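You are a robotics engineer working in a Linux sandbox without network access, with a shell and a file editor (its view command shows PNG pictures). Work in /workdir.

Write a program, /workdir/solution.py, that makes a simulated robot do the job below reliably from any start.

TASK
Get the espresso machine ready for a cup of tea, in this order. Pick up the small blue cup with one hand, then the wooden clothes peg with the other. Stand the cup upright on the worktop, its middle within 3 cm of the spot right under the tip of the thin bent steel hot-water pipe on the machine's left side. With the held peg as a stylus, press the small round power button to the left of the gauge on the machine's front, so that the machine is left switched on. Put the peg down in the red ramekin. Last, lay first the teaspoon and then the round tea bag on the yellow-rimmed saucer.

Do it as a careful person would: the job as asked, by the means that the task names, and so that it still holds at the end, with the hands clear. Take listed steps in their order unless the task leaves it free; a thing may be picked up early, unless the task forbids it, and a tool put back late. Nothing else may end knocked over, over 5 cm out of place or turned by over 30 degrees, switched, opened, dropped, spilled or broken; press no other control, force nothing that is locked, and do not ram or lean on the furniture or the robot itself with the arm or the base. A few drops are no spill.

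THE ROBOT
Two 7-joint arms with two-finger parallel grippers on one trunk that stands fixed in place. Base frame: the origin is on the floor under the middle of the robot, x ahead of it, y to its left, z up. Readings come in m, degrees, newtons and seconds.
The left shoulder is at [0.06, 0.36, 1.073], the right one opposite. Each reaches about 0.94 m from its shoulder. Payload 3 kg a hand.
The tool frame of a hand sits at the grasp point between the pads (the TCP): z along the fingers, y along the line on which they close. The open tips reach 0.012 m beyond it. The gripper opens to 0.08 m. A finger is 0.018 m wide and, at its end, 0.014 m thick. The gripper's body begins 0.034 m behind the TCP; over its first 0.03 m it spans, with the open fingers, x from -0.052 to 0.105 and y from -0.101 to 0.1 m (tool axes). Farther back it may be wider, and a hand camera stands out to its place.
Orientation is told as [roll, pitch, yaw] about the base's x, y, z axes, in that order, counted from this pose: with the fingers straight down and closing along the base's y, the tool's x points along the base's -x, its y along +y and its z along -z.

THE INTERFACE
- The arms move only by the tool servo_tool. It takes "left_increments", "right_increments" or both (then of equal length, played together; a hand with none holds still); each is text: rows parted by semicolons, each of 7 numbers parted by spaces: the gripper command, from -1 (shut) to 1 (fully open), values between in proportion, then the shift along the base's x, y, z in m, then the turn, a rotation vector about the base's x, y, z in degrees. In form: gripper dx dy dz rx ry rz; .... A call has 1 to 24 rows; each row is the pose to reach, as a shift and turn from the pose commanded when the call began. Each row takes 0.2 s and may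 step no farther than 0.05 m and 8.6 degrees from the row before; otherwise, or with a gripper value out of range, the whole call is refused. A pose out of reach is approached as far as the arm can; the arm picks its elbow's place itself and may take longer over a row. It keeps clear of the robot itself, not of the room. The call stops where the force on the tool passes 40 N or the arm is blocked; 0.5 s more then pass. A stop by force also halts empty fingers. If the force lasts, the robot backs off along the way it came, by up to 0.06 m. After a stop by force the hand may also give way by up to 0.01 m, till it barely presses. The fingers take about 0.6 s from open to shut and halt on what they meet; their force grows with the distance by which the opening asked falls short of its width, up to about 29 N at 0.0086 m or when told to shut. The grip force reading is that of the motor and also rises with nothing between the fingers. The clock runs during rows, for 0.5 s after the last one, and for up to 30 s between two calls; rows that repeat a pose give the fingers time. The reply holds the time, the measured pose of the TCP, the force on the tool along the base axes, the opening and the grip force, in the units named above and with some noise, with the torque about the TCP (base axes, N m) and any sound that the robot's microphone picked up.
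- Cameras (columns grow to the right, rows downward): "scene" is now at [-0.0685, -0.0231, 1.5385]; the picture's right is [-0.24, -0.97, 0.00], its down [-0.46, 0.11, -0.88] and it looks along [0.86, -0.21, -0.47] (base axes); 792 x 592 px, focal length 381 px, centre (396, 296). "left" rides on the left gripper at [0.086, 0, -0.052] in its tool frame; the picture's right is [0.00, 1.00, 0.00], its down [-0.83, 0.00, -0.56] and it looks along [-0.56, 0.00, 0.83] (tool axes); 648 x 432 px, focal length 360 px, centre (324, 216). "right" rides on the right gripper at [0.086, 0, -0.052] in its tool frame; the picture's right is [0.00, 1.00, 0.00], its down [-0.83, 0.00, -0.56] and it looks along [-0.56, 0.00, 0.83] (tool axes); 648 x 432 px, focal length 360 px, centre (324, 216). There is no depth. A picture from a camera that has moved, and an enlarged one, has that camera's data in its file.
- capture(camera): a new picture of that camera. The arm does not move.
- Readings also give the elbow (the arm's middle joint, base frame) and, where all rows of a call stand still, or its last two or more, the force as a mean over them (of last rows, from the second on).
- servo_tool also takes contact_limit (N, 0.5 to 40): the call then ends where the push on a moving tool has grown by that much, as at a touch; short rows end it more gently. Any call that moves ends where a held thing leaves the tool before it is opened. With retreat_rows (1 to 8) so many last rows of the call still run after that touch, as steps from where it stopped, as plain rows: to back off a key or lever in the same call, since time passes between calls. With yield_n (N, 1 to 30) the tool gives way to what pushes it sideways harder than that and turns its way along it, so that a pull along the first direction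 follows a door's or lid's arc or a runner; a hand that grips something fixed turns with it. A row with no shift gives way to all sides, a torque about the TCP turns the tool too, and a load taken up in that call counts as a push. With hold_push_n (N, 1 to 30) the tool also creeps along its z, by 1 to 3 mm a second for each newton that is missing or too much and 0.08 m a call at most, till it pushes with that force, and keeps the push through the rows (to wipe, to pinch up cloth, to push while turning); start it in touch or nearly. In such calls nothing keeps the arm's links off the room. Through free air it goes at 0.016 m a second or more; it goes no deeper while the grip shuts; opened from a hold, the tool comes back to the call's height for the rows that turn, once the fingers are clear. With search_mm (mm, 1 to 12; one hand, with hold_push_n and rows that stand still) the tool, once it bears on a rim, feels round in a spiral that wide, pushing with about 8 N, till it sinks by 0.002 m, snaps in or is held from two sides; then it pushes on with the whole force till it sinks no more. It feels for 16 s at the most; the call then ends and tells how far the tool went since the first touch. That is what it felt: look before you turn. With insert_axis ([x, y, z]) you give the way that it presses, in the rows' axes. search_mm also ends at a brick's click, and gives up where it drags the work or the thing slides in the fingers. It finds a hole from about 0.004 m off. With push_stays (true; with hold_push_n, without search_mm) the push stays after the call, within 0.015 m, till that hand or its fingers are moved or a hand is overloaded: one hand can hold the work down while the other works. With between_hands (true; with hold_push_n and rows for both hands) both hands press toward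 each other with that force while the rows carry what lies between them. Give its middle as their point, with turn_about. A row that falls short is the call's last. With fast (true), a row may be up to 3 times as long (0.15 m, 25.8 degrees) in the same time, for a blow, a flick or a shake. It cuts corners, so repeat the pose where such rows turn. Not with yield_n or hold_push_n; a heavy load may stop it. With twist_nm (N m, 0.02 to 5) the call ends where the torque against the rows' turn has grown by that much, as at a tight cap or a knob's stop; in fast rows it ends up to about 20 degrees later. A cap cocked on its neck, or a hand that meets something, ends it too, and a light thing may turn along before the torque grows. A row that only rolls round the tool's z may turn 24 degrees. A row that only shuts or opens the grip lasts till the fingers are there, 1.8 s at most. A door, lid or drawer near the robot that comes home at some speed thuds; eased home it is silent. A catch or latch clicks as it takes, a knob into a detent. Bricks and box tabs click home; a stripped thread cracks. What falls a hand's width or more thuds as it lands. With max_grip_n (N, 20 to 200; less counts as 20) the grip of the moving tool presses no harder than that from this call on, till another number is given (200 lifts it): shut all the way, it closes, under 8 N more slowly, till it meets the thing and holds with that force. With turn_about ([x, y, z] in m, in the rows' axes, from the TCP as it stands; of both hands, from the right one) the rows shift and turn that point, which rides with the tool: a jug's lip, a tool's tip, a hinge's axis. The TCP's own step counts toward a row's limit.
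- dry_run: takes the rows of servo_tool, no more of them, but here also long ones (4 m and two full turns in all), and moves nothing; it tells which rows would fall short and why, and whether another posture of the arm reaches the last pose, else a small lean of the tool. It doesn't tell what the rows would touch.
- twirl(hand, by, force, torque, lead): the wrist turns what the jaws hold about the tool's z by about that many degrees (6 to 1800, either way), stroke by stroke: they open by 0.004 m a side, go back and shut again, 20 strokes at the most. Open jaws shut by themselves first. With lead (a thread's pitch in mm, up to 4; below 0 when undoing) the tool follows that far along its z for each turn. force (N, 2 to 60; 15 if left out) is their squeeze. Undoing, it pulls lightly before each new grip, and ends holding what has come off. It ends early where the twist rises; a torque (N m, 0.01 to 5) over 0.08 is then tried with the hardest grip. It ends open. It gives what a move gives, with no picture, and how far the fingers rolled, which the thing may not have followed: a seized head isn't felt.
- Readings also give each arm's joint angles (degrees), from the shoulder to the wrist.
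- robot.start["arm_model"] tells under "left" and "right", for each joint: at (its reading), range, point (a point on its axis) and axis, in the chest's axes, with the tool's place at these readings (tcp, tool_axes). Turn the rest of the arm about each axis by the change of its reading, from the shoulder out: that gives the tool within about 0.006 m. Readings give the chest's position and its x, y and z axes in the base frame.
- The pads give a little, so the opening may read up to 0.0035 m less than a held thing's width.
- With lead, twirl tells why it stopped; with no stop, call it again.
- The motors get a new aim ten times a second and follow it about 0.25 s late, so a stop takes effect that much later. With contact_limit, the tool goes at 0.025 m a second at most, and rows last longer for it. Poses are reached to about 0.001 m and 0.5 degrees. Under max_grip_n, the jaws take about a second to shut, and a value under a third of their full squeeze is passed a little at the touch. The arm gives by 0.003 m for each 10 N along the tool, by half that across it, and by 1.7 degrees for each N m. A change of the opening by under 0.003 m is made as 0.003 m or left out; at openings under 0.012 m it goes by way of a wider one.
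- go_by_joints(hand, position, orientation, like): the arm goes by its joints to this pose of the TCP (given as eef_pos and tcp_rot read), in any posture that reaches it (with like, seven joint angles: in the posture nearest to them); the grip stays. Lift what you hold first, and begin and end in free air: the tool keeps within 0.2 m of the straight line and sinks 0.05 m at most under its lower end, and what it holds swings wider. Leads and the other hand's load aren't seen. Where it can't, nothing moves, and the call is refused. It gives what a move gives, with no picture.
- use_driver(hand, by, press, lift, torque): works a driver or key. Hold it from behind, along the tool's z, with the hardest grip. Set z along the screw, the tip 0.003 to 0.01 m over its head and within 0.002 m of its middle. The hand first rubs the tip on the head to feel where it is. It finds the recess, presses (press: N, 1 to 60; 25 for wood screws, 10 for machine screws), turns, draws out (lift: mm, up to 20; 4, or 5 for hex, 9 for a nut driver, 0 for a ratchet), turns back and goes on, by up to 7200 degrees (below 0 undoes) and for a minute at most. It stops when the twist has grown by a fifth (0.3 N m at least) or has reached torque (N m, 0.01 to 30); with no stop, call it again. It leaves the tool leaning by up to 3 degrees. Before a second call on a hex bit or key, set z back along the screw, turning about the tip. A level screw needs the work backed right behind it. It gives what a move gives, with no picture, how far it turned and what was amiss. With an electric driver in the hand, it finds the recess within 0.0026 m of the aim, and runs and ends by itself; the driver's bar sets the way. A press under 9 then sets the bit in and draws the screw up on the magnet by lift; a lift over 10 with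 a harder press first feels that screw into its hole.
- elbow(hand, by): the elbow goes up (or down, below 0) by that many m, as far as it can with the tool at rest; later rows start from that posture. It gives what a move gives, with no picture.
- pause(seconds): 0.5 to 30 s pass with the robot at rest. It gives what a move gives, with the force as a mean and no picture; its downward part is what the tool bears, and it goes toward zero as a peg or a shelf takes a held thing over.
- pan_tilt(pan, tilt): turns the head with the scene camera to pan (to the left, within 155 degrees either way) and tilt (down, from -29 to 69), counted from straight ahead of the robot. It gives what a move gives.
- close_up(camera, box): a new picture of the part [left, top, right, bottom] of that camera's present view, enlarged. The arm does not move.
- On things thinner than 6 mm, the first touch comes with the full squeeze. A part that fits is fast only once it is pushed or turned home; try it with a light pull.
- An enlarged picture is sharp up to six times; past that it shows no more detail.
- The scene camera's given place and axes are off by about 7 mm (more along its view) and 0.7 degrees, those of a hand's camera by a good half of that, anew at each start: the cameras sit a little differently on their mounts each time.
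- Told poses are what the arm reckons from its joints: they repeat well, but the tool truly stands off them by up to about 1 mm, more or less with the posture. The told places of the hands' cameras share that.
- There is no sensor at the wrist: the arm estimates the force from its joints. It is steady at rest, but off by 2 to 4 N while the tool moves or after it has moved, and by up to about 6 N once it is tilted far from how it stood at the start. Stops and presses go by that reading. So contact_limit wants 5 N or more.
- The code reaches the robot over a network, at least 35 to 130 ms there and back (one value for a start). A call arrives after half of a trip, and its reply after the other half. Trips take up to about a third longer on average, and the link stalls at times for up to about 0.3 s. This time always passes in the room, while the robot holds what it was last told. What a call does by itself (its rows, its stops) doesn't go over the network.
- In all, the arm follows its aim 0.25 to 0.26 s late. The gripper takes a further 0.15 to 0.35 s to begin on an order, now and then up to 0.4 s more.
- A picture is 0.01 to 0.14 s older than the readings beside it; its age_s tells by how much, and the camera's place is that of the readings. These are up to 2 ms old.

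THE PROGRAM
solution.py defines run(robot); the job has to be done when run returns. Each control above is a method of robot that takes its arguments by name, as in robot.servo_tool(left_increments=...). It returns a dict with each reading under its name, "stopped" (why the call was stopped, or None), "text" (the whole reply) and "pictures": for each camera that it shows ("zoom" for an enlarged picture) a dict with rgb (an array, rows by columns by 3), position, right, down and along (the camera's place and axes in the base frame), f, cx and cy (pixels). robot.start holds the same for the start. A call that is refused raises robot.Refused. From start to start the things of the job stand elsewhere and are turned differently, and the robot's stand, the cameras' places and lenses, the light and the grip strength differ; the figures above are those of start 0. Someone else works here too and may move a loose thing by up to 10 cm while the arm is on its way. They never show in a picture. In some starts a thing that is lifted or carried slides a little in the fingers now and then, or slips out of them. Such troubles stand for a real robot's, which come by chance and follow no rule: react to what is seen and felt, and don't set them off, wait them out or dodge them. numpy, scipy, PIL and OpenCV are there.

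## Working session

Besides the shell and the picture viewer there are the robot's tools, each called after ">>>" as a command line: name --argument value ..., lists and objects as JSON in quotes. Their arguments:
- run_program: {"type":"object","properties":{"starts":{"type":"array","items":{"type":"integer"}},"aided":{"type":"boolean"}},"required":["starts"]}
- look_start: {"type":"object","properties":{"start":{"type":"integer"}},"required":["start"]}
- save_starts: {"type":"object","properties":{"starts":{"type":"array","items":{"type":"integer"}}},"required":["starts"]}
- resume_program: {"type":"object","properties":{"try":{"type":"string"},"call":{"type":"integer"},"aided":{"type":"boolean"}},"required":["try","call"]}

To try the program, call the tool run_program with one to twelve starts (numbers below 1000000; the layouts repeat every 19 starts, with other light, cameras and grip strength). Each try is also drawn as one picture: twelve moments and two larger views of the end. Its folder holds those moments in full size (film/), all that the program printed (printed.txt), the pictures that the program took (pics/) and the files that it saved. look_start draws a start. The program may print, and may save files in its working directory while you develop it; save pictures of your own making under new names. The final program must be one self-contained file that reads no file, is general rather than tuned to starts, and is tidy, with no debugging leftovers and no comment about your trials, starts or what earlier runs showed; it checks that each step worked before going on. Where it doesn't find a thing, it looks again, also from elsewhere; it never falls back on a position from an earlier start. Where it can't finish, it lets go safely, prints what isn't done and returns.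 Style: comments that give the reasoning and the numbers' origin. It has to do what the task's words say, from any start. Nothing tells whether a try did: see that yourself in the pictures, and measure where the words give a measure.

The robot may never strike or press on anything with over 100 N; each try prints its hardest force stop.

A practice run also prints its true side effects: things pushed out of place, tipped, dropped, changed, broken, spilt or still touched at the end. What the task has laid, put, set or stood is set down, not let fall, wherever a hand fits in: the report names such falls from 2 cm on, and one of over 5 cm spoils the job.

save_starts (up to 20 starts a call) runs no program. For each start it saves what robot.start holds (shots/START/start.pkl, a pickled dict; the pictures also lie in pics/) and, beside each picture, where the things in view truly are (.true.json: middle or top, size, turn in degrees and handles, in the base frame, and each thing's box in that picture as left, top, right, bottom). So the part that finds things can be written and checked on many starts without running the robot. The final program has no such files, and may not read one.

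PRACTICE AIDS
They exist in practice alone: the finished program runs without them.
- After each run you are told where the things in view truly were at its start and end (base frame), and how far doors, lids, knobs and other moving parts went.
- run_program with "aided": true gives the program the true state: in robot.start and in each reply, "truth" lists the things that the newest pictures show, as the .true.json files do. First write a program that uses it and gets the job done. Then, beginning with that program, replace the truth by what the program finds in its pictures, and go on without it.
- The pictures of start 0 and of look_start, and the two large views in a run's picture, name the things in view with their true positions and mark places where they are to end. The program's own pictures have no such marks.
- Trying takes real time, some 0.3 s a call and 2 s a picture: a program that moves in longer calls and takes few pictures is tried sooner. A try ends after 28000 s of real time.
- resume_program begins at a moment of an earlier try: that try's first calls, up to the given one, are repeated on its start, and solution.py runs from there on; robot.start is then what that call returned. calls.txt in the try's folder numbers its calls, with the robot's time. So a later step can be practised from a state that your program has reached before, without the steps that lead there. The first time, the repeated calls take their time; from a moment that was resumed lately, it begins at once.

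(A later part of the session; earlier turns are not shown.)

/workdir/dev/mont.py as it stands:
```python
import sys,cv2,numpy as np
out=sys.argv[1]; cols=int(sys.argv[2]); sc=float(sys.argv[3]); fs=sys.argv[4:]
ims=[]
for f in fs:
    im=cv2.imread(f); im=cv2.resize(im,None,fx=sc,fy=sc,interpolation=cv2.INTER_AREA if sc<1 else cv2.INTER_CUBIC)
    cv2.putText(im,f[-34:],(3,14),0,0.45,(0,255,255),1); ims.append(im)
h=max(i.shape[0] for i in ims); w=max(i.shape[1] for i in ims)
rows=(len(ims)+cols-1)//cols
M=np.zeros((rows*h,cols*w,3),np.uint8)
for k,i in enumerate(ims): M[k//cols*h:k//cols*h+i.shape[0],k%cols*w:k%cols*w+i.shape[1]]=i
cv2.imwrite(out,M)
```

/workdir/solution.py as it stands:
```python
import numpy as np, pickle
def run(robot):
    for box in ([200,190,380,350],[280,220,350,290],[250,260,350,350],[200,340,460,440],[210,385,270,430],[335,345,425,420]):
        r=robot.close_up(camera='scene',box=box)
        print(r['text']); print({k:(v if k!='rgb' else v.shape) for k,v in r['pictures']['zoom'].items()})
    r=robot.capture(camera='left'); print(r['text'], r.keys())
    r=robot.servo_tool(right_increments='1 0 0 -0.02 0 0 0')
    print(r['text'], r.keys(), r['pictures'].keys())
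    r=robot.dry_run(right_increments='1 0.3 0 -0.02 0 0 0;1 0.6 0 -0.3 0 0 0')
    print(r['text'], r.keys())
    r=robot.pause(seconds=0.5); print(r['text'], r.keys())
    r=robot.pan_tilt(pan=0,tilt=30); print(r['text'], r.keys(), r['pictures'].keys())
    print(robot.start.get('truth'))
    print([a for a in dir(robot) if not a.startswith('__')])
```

>>> run_program --starts '[0]' --aided true

```text
start 0: the program ran to its end; ended at 4 s after 11 calls; force stops 0; side effects: none; picture: runs/002_start0/film.png
truly, at the start (base frame, m): espresso cup middle [0.646, -0.104, 0.949], turned 0.0 degrees; dolly peg middle [0.619, 0.163, 0.926], turned 130.0 degrees; hot water spout spot top [0.777, 0.066, 0.92], turned 0.0 degrees; espresso power button middle [0.824, -0.02, 1.203], slid to -0.0 (shut 0.0, open 0.003); ramekin middle [0.646, 0.009, 0.943], turned -2.0 degrees; teaspoon middle [0.725, -0.223, 0.927], turned 96.0 degrees; saucer middle [0.59, -0.23, 0.929], turned 0.0 degrees; tea bag middle [0.56, -0.12, 0.925]
truly, at the end (base frame, m): espresso cup middle [0.646, -0.104, 0.949], turned 0.0 degrees; dolly peg middle [0.619, 0.163, 0.926], turned 130.0 degrees; hot water spout spot top [0.777, 0.066, 0.92], turned 0.0 degrees; espresso power button middle [0.824, -0.02, 1.203], slid to -0.0 (shut 0.0, open 0.003); ramekin middle [0.646, 0.009, 0.943], turned -2.0 degrees; teaspoon middle [0.725, -0.223, 0.927], turned 96.0 degrees; saucer middle [0.59, -0.23, 0.929], turned 0.0 degrees; tea bag middle [0.56, -0.12, 0.925]
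truly, parts that move: espresso power button slides from 0 (shut) to 3 (open) mm: -0 at the start, -0 to -0 on the way, -0 at the end
'right_grip_force', 'right_joint angles', 'right_elbow', 'chest position', 'chest axes', 'head pan, tilt', 'truth', 'pictures'])
time_s: 4.0
left_eef_pos: [0.3201, 0.1032, 1.4349]
left_tcp_rot: [0.0, 0.1, 0.0]
left_ft_force: [-0.1, 0.3, 0.6]
left_moment: [-0.01, -0.11, 0.06]
left_opening: 0.08
left_grip_force: 0.2
left_joint angles: [30.9, -20.3, 9.0, 83.6, 3.5, 116.5, 40.9]
left_elbow: [0.025, 0.366, 1.3981]
right_eef_pos: [0.4233, -0.2376, 1.3941]
right_tcp_rot: [0.0, 0.0, 0.0]
right_ft_force: [0.6, -0.9, 0.5]
right_moment: [0.32, 0.13, 0.18]
right_opening: 0.08
right_grip_force: 0.0
right_joint angles: [7.3, -22.0, 7.7, 92.5, 3.0, 109.3, 15.4]
right_elbow: [0.016, -0.3542, 1.397]
chest position: [-0.0001, 0.0001, 1.073]
chest axes: [[1.0, 0.0, 0.0], [0.0, 1.0, 0.0], [0.0, 0.0, 1.0]]
head pan, tilt: [0.1, 30.1] dict_keys(['stopped', 'text', 'time_s', 'left_eef_pos', 'left_tcp_rot', 'left_ft_force', 'left_moment', 'left_opening', 'left_grip_force', 'left_joint angles', 'left_elbow', 'right_eef_pos', 'right_tcp_rot', 'right_ft_force', 'right_moment', 'right_opening', 'right_grip_force', 'right_joint angles', 'right_elbow', 'chest position', 'chest axes', 'head pan, tilt', 'truth', 'pictures']) dict_keys([])
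[{'name': 'espresso cup', 'centre': [0.646, -0.104, 0.949], 'size': [0.097, 0.058, 0.058], 'yaw': 0.0, 'tilt': 0, 'foot_top_z': [0.92, 0.978], 'handles': [[0.687, -0.104, 0.953]]}, {'name': 'dolly peg', 'centre': [0.619, 0.163, 0.926], 'size': [0.014, 0.102, 0.012], 'yaw': 130.0, 'tilt': 0, 'foot_top_z': [0.92, 0.932]}, {'name': 'hot water spout spot', 'top': [0.777, 0.066, 0.92], 'size': [0.06, 0.06], 'yaw': 0.0}, {'name': 'espresso power button', 'centre': [0.824, -0.02, 1.203], 'handles': [[0.822, -0.022, 1.203]], 'moves': 'slides', 'axis': [0.62, 0.79, 0.0], 'now': -0.0, 'shut_open': [0.0, 0.003]}, {'name': 'ramekin', 'centre': [0.646, 0.009, 0.943], 'size': [0.084, 0.084, 0.045], 'yaw': -2.0, 'tilt': 0, 'foot_top_z': [0.92, 0.965]}, {'name': 'teaspoon', 'centre': [0.725, -0.223, 0.927], 'size': [0.14, 0.029, 0.014], 'yaw': 96.0, 'tilt': 0, 'foot_top_z': [0.92, 0.934], 'handles': [[0.727, -0.242, 0.927]]}, {'name': 'saucer', 'centre': [0.59, -0.23, 0.929], 'size': [0.14, 0.14, 0.019], 'yaw': 0.0, 'tilt': 0, 'foot_top_z': [0.92, 0.939]}, {'name': 'tea bag', 'centre': [0.56, -0.12, 0.925], 'corners': [[0.553, -0.101, 0.926], [0.537, -0.124, 0.926], [0.568, -0.137, 0.925], [0.582, -0.114, 0.925]], 'top_z': 0.931}]
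['Refused', '_answer', '_n', 'start']
```

```bash
cd /workdir; ls -R runs/002_start0; cat runs/002_start0/calls.txt; grep -v -E '^(left_|right_|chest|head|time)' runs/002_start0/printed.txt | cut -c1-700
```

```text
runs/002_start0:
calls.txt
film
film.png
pics
printed.txt
solution.py

runs/002_start0/film:
00_0s.png
01_0s.png
02_0s.png
03_0s.png
04_0s.png
05_0s.png
06_4s.png
07_4s.png
08_4s.png
09_4s.png
10_4s.png
11_4s.png

runs/002_start0/pics:
000_left.json
000_left.png
000_right.json
000_right.png
000_scene.json
000_scene.png
001_zoom.json
001_zoom.png
002_zoom.json
002_zoom.png
003_zoom.json
003_zoom.png
004_zoom.json
004_zoom.png
005_zoom.json
005_zoom.png
006_zoom.json
006_zoom.png
007_left.json
007_left.png
1 0.1 s close_up
2 0.2 s close_up
3 0.3 s close_up
4 0.4 s close_up
5 0.5 s close_up
6 0.6 s close_up
7 0.8 s capture
8 1.6 s servo_tool
9 1.6 s dry_run
10 2.7 s pause
11 4.0 s pan_tilt
3.70 times; it has an f, cx and cy of its own
{'position': array([-0.0685, -0.0231,  1.5385]), 'right': array([-0.2351, -0.972 ,  0.    ]), 'down': array([-0.4604,  0.1114, -0.8807]), 'along': array([ 0.856 , -0.207 , -0.4737]), 'f': 1409.3, 'cx': 788.2, 'cy': 392.2, 'age_s': 0.05, 'rgb': (592, 792, 3)}
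8.46 times; it has an f, cx and cy of its own
{'position': array([-0.0685, -0.0231,  1.5385]), 'right': array([-0.2351, -0.972 ,  0.    ]), 'down': array([-0.4604,  0.1114, -0.8807]), 'along': array([ 0.856 , -0.207 , -0.4737]), 'f': 3221.2, 'cx': 1081.0, 'cy': 642.7, 'age_s': 0.026, 'rgb': (592, 792, 3)}
6.58 times; it has an f, cx and cy of its own
{'position': array([-0.0685, -0.0231,  1.5385]), 'right': array([-0.2351, -0.972 ,  0.    ]), 'down': array([-0.4604,  0.1114, -0.8807]), 'along': array([ 0.856 , -0.207 , -0.4737]), 'f': 2505.4, 'cx': 1027.5, 'cy': 236.8, 'age_s': 0.026, 'rgb': (592, 792, 3)}
3.05 times; it has an f, cx and cy of its own
{'position': array([-0.0685, -0.0231,  1.5385]), 'right': array([-0.2351, -0.972 ,  0.    ]), 'down': array([-0.4604,  0.1114, -0.8807]), 'along': array([ 0.856 , -0.207 , -0.4737]), 'f': 1160.2, 'cx': 597.0, 'cy': 9.7, 'age_s': 0.026, 'rgb': (592, 792, 3)}
13.16 times; it has an f, cx and cy of its own
{'position': array([-0.0685, -0.0231,  1.5385]), 'right': array([-0.2351, -0.972 ,  0.    ]), 'down': array([-0.4604,  0.1114, -0.8807]), 'along': array([ 0.856 , -0.207 , -0.4737]), 'f': 5010.8, 'cx': 2448.3, 'cy': -1170.8, 'age_s': 0.035, 'rgb': (592, 792, 3)}
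7.89 times; it has an f, cx and cy of its own
{'position': array([-0.0685, -0.0231,  1.5385]), 'right': array([-0.2351, -0.972 ,  0.    ]), 'down': array([-0.4604,  0.1114, -0.8807]), 'along': array([ 0.856 , -0.207 , -0.4737]), 'f': 3006.5, 'cx': 522.3, 'cy': -386.8, 'age_s': 0.045, 'rgb': (592, 792, 3)}
taken dict_keys(['stopped', 'text', 'taken', 'truth', 'pictures'])
right joints allow a turn about the tool's z of: [110.0, -240.0]
right hand would fall short: row 1, 2 (row 1: the arm is stretched; short by 0.083 m and 0.0 degrees; no clear posture reaches the last pose from here) dict_keys(['stopped', 'text', 'right hand would fall short', 'truth', 'pictures'])
[{'name': 'espresso cup', 'centre': [0.646, -0.104, 0.949], 'size': [0.097, 0.058, 0.058], 'yaw': 0.0, 'tilt': 0, 'foot_top_z': [0.92, 0.978], 'handles': [[0.687, -0.104, 0.953]]}, {'name': 'dolly peg', 'centre': [0.619, 0.163, 0.926], 'size': [0.014, 0.102, 0.012], 'yaw': 130.0, 'tilt': 0, 'foot_top_z': [0.92, 0.932]}, {'name': 'hot water spout spot', 'top': [0.777, 0.066, 0.92], 'size': [0.06, 0.06], 'yaw': 0.0}, {'name': 'espresso power button', 'centre': [0.824, -0.02, 1.203], 'handles': [[0.822, -0.022, 1.203]], 'moves': 'slides', 'axis': [0.62, 0.79, 0.0], 'now': -0.0, 'shut_open': [0.0, 0.003]}, {'name': 'ramekin', 'centre': [0.646, 0.009, 0.943], 'size': [0.084, 0.084, 0.045], 'yaw':
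['Refused', '_answer', '_n', 'start']
```

View /workdir/runs/002_start0/pics/001_zoom.png

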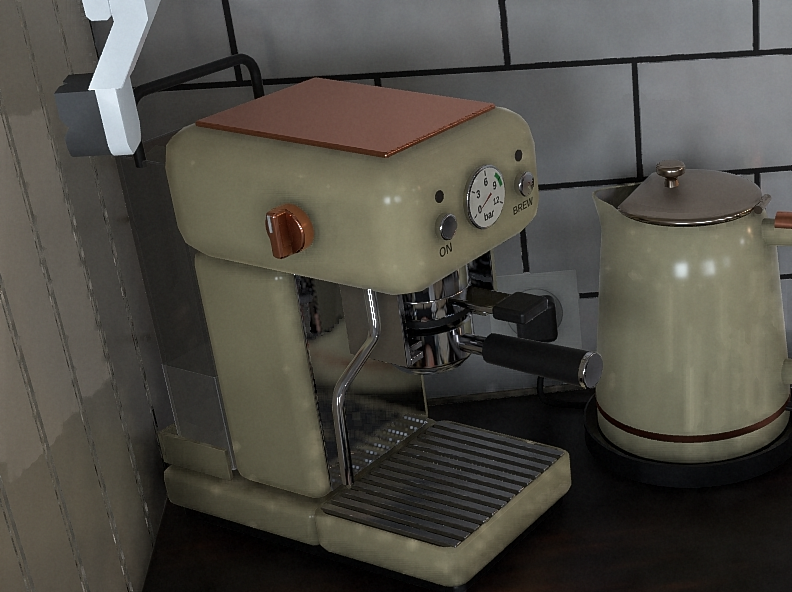

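View /workdir/runs/002_start0/pics/002_zoom.png

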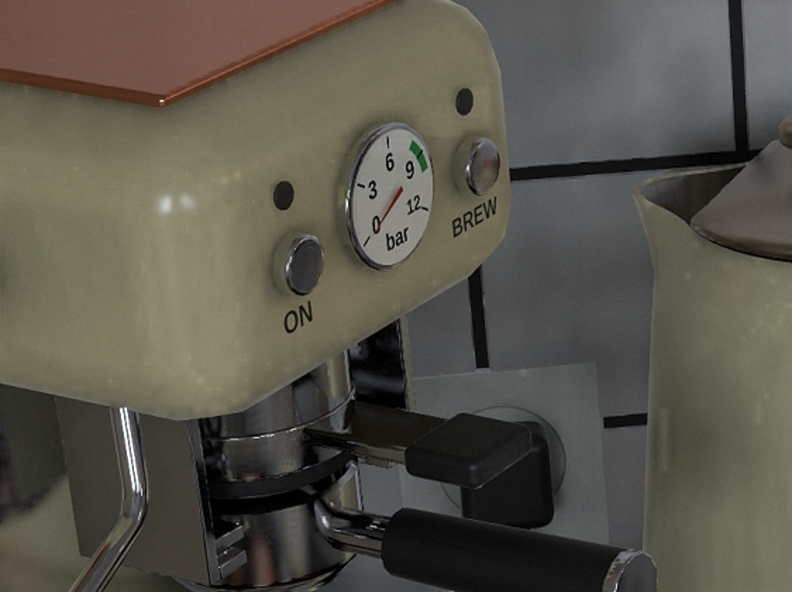

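View /workdir/runs/002_start0/pics/004_zoom.png

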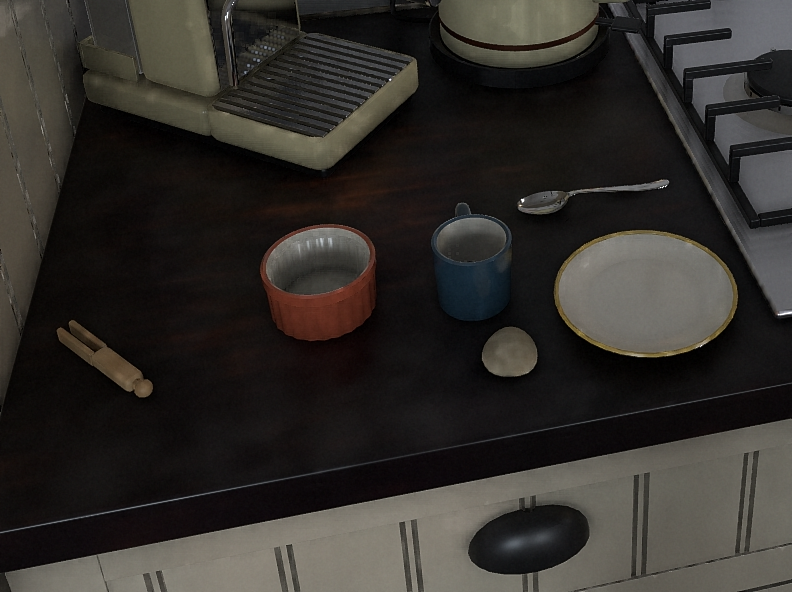

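View /workdir/runs/002_start0/film.png

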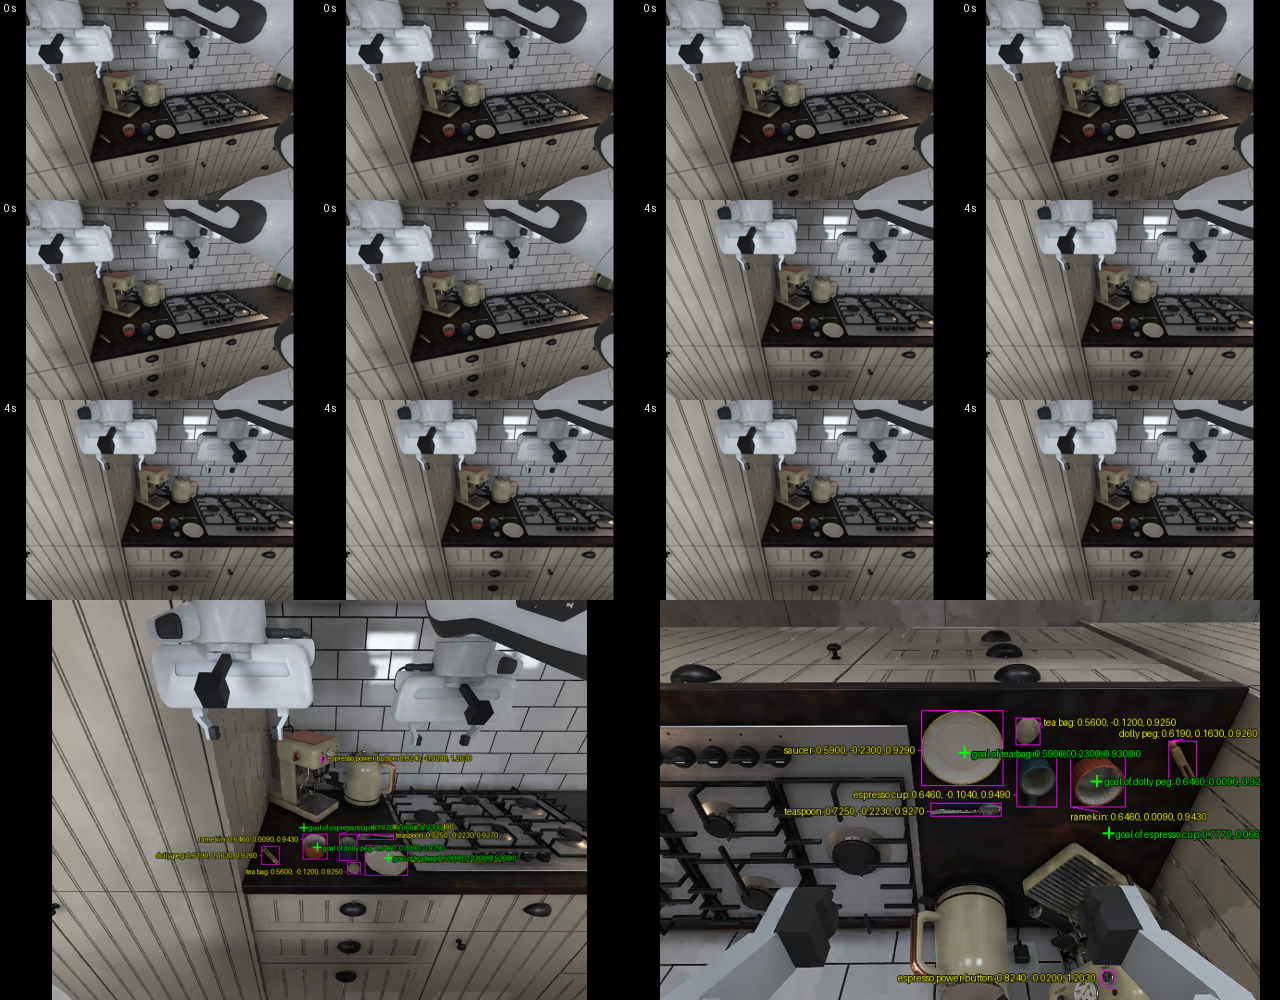

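```bash
cd /workdir; cat > dev/base.py <<'E'
import numpy as np, pickle
from scipy.spatial.transform import Rotation as Rot
R0=np.diag([-1.,1,-1])
def pose(r,h):
    return np.array(r[h+'_eef_pos']), Rot.from_euler('xyz',r[h+'_tcp_rot'],degrees=True).as_matrix()@R0
def ori(az,tilt,roll):
    return Rot.from_euler('z',az,degrees=True).as_matrix()@Rot.from_euler('y',-tilt,degrees=True).as_matrix()@R0@Rot.from_euler('z',roll,degrees=True).as_matrix()
class Bot:
    def __init__(s,robot):
        s.r=robot; s.last=robot.start; s.g={'left':1.,'right':1.}; s.log=[]
    def move(s,h,p=None,R=None,g=None,step=0.04,turn=7.5,**kw):
        p0,Ra=pose(s.last,h)
        p=p0 if p is None else np.array(p,float); R=Ra if R is None else R
        if g is not None: s.g[h]=g
        rv=Rot.from_matrix(R@Ra.T).as_rotvec(degrees=True); d=p-p0
        n=int(max(1,np.ceil(np.linalg.norm(d)/step),np.ceil(np.linalg.norm(rv)/turn)))
        k=0
        while k<n:
            m=min(24,n-k)
            rows=';'.join('%.3f %.5f %.5f %.5f %.3f %.3f %.3f'%(s.g[h],*(d*i/n),*(rv*i/n)) for i in range(1,m+1))
            s.last=s.r.servo_tool(**{h+'_increments':rows},**kw); k+=m
            if s.last['stopped']: print('STOP',s.last['stopped']); break
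        p1,R1=pose(s.last,h)
        print(h,'t',s.last['time_s'],'err',np.round(p1-p,4),np.round(np.linalg.norm(Rot.from_matrix(R1@R.T).as_rotvec(degrees=True)),2),s.last[h+'_joint angles'],s.last[h+'_elbow'],s.last[h+'_ft_force'],s.last[h+'_opening'])
        s.log.append({k:v for k,v in s.last.items() if k!='pictures'})
        return s.last
E
cp dev/base.py solution.py; cat >> solution.py <<'E'
def run(robot):
    b=Bot(robot)
    b.move('left',[0.25,0.35,1.3],ori(0,0,0))
    print(b.last['text']); print(b.last['pictures'].keys())
    b.move('right',[0.45,-0.25,1.25],ori(20,30,0)); robot.capture(camera='right')
    b.move('right',[0.55,-0.15,1.2],ori(30,50,0)); robot.capture(camera='right')
    b.move('right',[0.60,-0.25,1.25],ori(45,55,0)); robot.capture(camera='right')
    robot.close_up(camera='scene',box=[250,150,560,380])
    b.move('right',[0.55,-0.05,1.15],ori(20,55,0)); robot.capture(camera='right')
    b.move('right',[0.55,-0.15,1.2],ori(20,55,-90)); robot.capture(camera='right')
    robot.close_up(camera='scene',box=[250,150,560,380])
    b.move('right',[0.55,-0.15,1.2],ori(20,55,-179)); robot.capture(camera='right')
    robot.close_up(camera='scene',box=[250,150,560,380])
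    b.move('right',[0.62,-0.02,1.12],ori(28,65,-179)); robot.capture(camera='right')
    b.move('right',[0.45,-0.35,1.2],ori(0,40,-179)); robot.capture(camera='right')
    b.move('left',[0.40,0.15,1.25],ori(-15,50,0)); robot.capture(camera='left')
    b.move('left',[0.55,0.10,1.15],ori(-15,55,0)); robot.capture(camera='left')
    robot.capture(camera='scene')
    pickle.dump(b.log,open('log.pkl','wb'))
E
```

```text
(no output)
```

>>> run_program --starts '[0]'

```text
start 0: the program ran to its end; ended at 26 s after 25 calls; force stops 0; side effects: none; picture: runs/003_start0/film.png
truly, at the start (base frame, m): espresso cup middle [0.646, -0.104, 0.949], turned 0.0 degrees; dolly peg middle [0.619, 0.163, 0.926], turned 130.0 degrees; hot water spout spot top [0.777, 0.066, 0.92], turned 0.0 degrees; espresso power button middle [0.824, -0.02, 1.203], slid to -0.0 (shut 0.0, open 0.003); ramekin middle [0.646, 0.009, 0.943], turned -2.0 degrees; teaspoon middle [0.725, -0.223, 0.927], turned 96.0 degrees; saucer middle [0.59, -0.23, 0.929], turned 0.0 degrees; tea bag middle [0.56, -0.12, 0.925]
truly, at the end (base frame, m): espresso cup middle [0.646, -0.104, 0.949], turned 0.0 degrees; dolly peg middle [0.619, 0.163, 0.926], turned 130.0 degrees; hot water spout spot top [0.777, 0.066, 0.92], turned 0.0 degrees; espresso power button middle [0.824, -0.02, 1.203], slid to -0.0 (shut 0.0, open 0.003); ramekin middle [0.646, 0.009, 0.943], turned -2.0 degrees; teaspoon middle [0.725, -0.223, 0.927], turned 96.0 degrees; saucer middle [0.59, -0.23, 0.929], turned 0.0 degrees; tea bag middle [0.56, -0.12, 0.925]; hot water dial middle [0.841, 0.08, 1.203], turned to 0.0 degrees (shut 0.0, open 90.0); far hob knob middle [0.6, -0.545, 0.94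], turned to 0.0 degrees (shut 0.0, open 160.0); group head clamp middle [0.891, -0.007, 1.124], slid to 0.0 (shut 0.0, open 0.009); portafilter middle [0.864, -0.042, 1.09], turned -38.0 degrees; brew button middle [0.895, -0.075, 1.203], slid to -0.0 (shut 0.0, open 0.003); middle front hob knob middle [0.6, -0.6, 0.94], turned to 0.0 degrees (shut 0.0, open 160.0); espresso machine middle [0.927, 0.078, 1.086], turned -38.0 degrees; middle back hob knob middle [0.6, -0.655, 0.94], turned to 0.0 degrees (shut 0.0, open 160.0)
truly, parts that move: espresso power button slides from 0 (shut) to 3 (open) mm: -0 at the start, -0 to -0 on the way, -0 at the end; fridge door turns from 0 (shut) to 100 (open) degrees: 0 at the start, 0 to 0 on the way, 0 at the end; brew button slides from 0 (shut) to 3 (open) mm: -0 at the start, -0 to -0 on the way, -0 at the end; hot water dial turns from 0 (shut) to 90 (open) degrees: 0 at the start, 0 to 0 on the way, 0 at the end; group head clamp slides from 0 (shut) to 9 (open) mm: 0 at the start, 0 to 0 on the way, 0 at the end; kettle lid turns from 0 (shut) to 82 (open) degrees: -0 at the start, -0 to -0 on the way, -0 at the end; far hob knob turns from 0 (shut) to 160 (open) degrees: 0 at the start, 0 to 0 on the way, 0 at the end; cutlery top drawer slides from 0 (shut) to 420 (open) mm: 0 at the start, 0 to 0 on the way, 0 at the end
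left t 2.2 err [-0.0005  0.     -0.0003] 0.17 [27.5, -61.9, -9.2, 130.5, -8.5, 110.9, 20.1] [-0.1472, 0.4829, 1.294] [-0.7, -2.3, -1.1] 0.08
time_s: 2.2
left_eef_pos: [0.2495, 0.35, 1.2997]
left_tcp_rot: [-0.1, 0.1, -0.1]
left_ft_force: [-0.7, -2.3, -1.1]
left_moment: [0.32, 0.0, 0.15]
left_opening: 0.08
left_grip_force: 0.0
left_joint angles: [27.5, -61.9, -9.2, 130.5, -8.5, 110.9, 20.1]
left_elbow: [-0.1472, 0.4829, 1.294]
right_eef_pos: [0.423, -0.2379, 1.414]
right_tcp_rot: [0.0, 0.0, 0.0]
right_ft_force: [0.6, -1.1, 0.6]
right_moment: [0.29, 0.15, 0.09]
right_opening: 0.08
right_grip_force: 0.0
right_joint angles: [7.3, -19.9, 7.8, 87.2, 2.9, 112.5, 15.7]
right_elbow: [0.0282, -0.353, 1.3981]
left joints allow a turn about the tool's z of: [360.0, -270.0]
chest position: [0.0, -0.0001, 1.073]
chest axes: [[1.0, 0.0, -0.0001], [0.0, 1.0, 0.0002], [0.0001, -0.0002, 1.0]]
head pan, tilt: [-13.6, 28.3]
dict_keys([])
right t 3.8 err [-0.0009  0.     -0.0003] 0.22 [13.2, -45.4, 1.2, 142.9, 4.8, 52.6, -7.8] [-0.103, -0.3961, 1.354] [1.4, 0.6, 0.5] 0.08
right t 5.3 err [ 0.0008 -0.0007  0.    ] 0.22 [28.3, -23.8, -3.6, 144.5, 16.1, 9.9, -20.1] [0.0159, -0.389, 1.3949] [1.4, 0.1, -0.4] 0.08
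right t 6.9 err [0.0004 0.0006 0.    ] 0.2 [50.7, -28.2, -37.5, 133.2, 29.1, 25.5, -57.1] [0.041, -0.463, 1.382] [-0.4, 0.3, 0.3] 0.08
right t 9.3 err [-0.0002  0.0008 -0.0005] 0.16 [-21.8, -18.3, 53.6, 143.1, -0.3, -5.8, 18.1] [0.0361, -0.2791, 1.3879] [0.8, 0.4, -0.6] 0.08
right t 12.4 err [ 0.0002 -0.0001  0.0003] 0.33 [26.7, -23.4, -7.7, 146.2, -30.3, 2.4, -62.7] [0.0201, -0.3921, 1.3949] [1.2, 1.0, -0.2] 0.08
right t 15.7 err [-0.0003  0.0002  0.0001] 0.3 [43.4, -24.6, -25.5, 143.0, -55.8, 6.8, -131.9] [0.0381, -0.4301, 1.3911] [0.3, 0.0, 0.0] 0.08
right t 17.8 err [-0.0001 -0.0002  0.0001] 0.45 [32.8, 6.9, -4.0, 109.1, -160.2, 1.3, -17.6] [0.164, -0.3, 1.377] [-0.8, -0.1, -0.7] 0.08
right t 21.5 err [ 0.001  -0.0007  0.0008] 0.29 [33.1, -58.4, -26.7, 155.9, -43.4, 44.5, -146.7] [-0.1129, -0.5171, 1.3012] [1.0, 1.0, -1.0] 0.08
left t 23.6 err [-0.0003  0.0002  0.0006] 0.43 [28.6, -53.4, 4.9, 155.5, -20.0, 31.4, 31.1] [-0.1229, 0.4521, 1.3269] [0.8, -0.9, 0.0] 0.08
left t 25.3 err [-0.0001  0.0006 -0.0012] 0.61 [-13.7, -19.4, 34.8, 145.1, -37.5, -5.0, 49.0] [0.031, 0.3039, 1.3939] [0.7, -0.4, 0.5] 0.08
```

```bash
cd /workdir; ls runs/003_start0/pics/*.png; python3 dev/mont.py dev/m1.png 3 1 runs/003_start0/pics/0{01,02,03,05,06,08,10,12,13}_*.png
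```

```text
runs/003_start0/pics/000_left.png
runs/003_start0/pics/000_right.png
runs/003_start0/pics/000_scene.png
runs/003_start0/pics/003_right.png
runs/003_start0/pics/006_right.png
runs/003_start0/pics/008_right.png
runs/003_start0/pics/009_zoom.png
runs/003_start0/pics/011_right.png
runs/003_start0/pics/014_right.png
runs/003_start0/pics/015_zoom.png
runs/003_start0/pics/017_right.png
runs/003_start0/pics/018_zoom.png
runs/003_start0/pics/021_right.png
runs/003_start0/pics/023_right.png
runs/003_start0/pics/026_left.png
runs/003_start0/pics/028_left.png
runs/003_start0/pics/029_scene.png[ WARN:0@0.015] global loadsave.cpp:275 findDecoder imread_('runs/003_start0/pics/001_*.png'): can't open/read file: check file path/integrity
Traceback (most recent call last):
  File "/workdir/dev/mont.py", line 5, in <module>
    im=cv2.imread(f); im=cv2.resize(im,None,fx=sc,fy=sc,interpolation=cv2.INTER_AREA if sc<1 else cv2.INTER_CUBIC)
                         ~~~~~~~~~~^^^^^^^^^^^^^^^^^^^^^^^^^^^^^^^^^^^^^^^^^^^^^^^^^^^^^^^^^^^^^^^^^^^^^^^^^^^^^^^
cv2.error: OpenCV(4.12.0) /io/opencv/modules/imgproc/src/resize.cpp:4208: error: (-215:Assertion failed) !ssize.empty() in function 'resize'
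```

View /workdir/dev/m1.png

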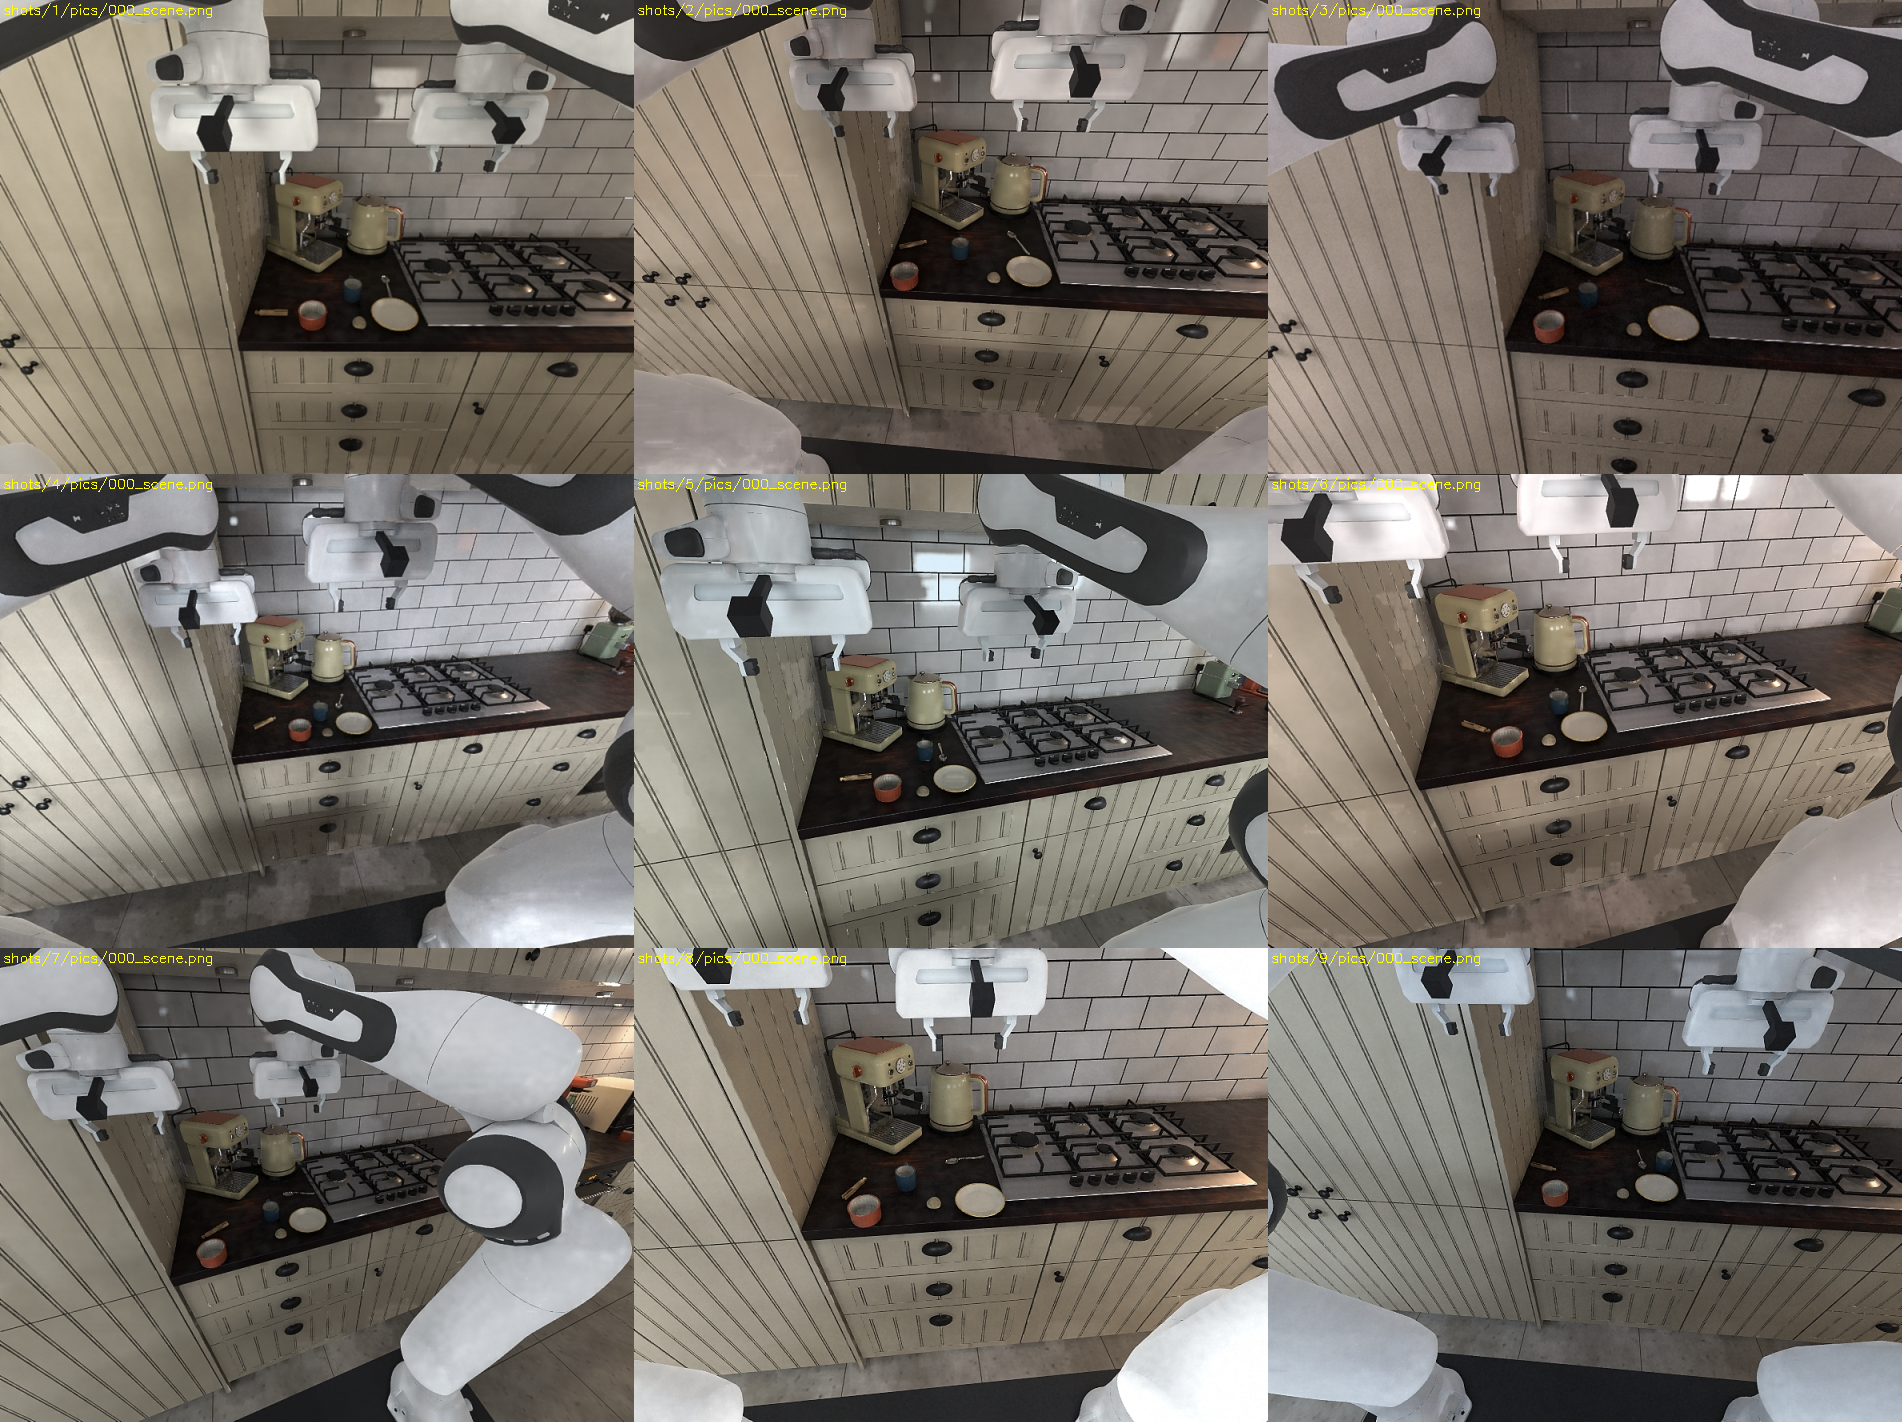

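```bash
cd /workdir; python3 dev/mont.py dev/m2.png 3 1 runs/003_start0/pics/0{03,06,08,11,14,17,21,26,28}_*.png;  python3 dev/mont.py dev/m3.png 2 1 runs/003_start0/pics/0{09,15,18,29}_*.png
```

```text
(no output)
```

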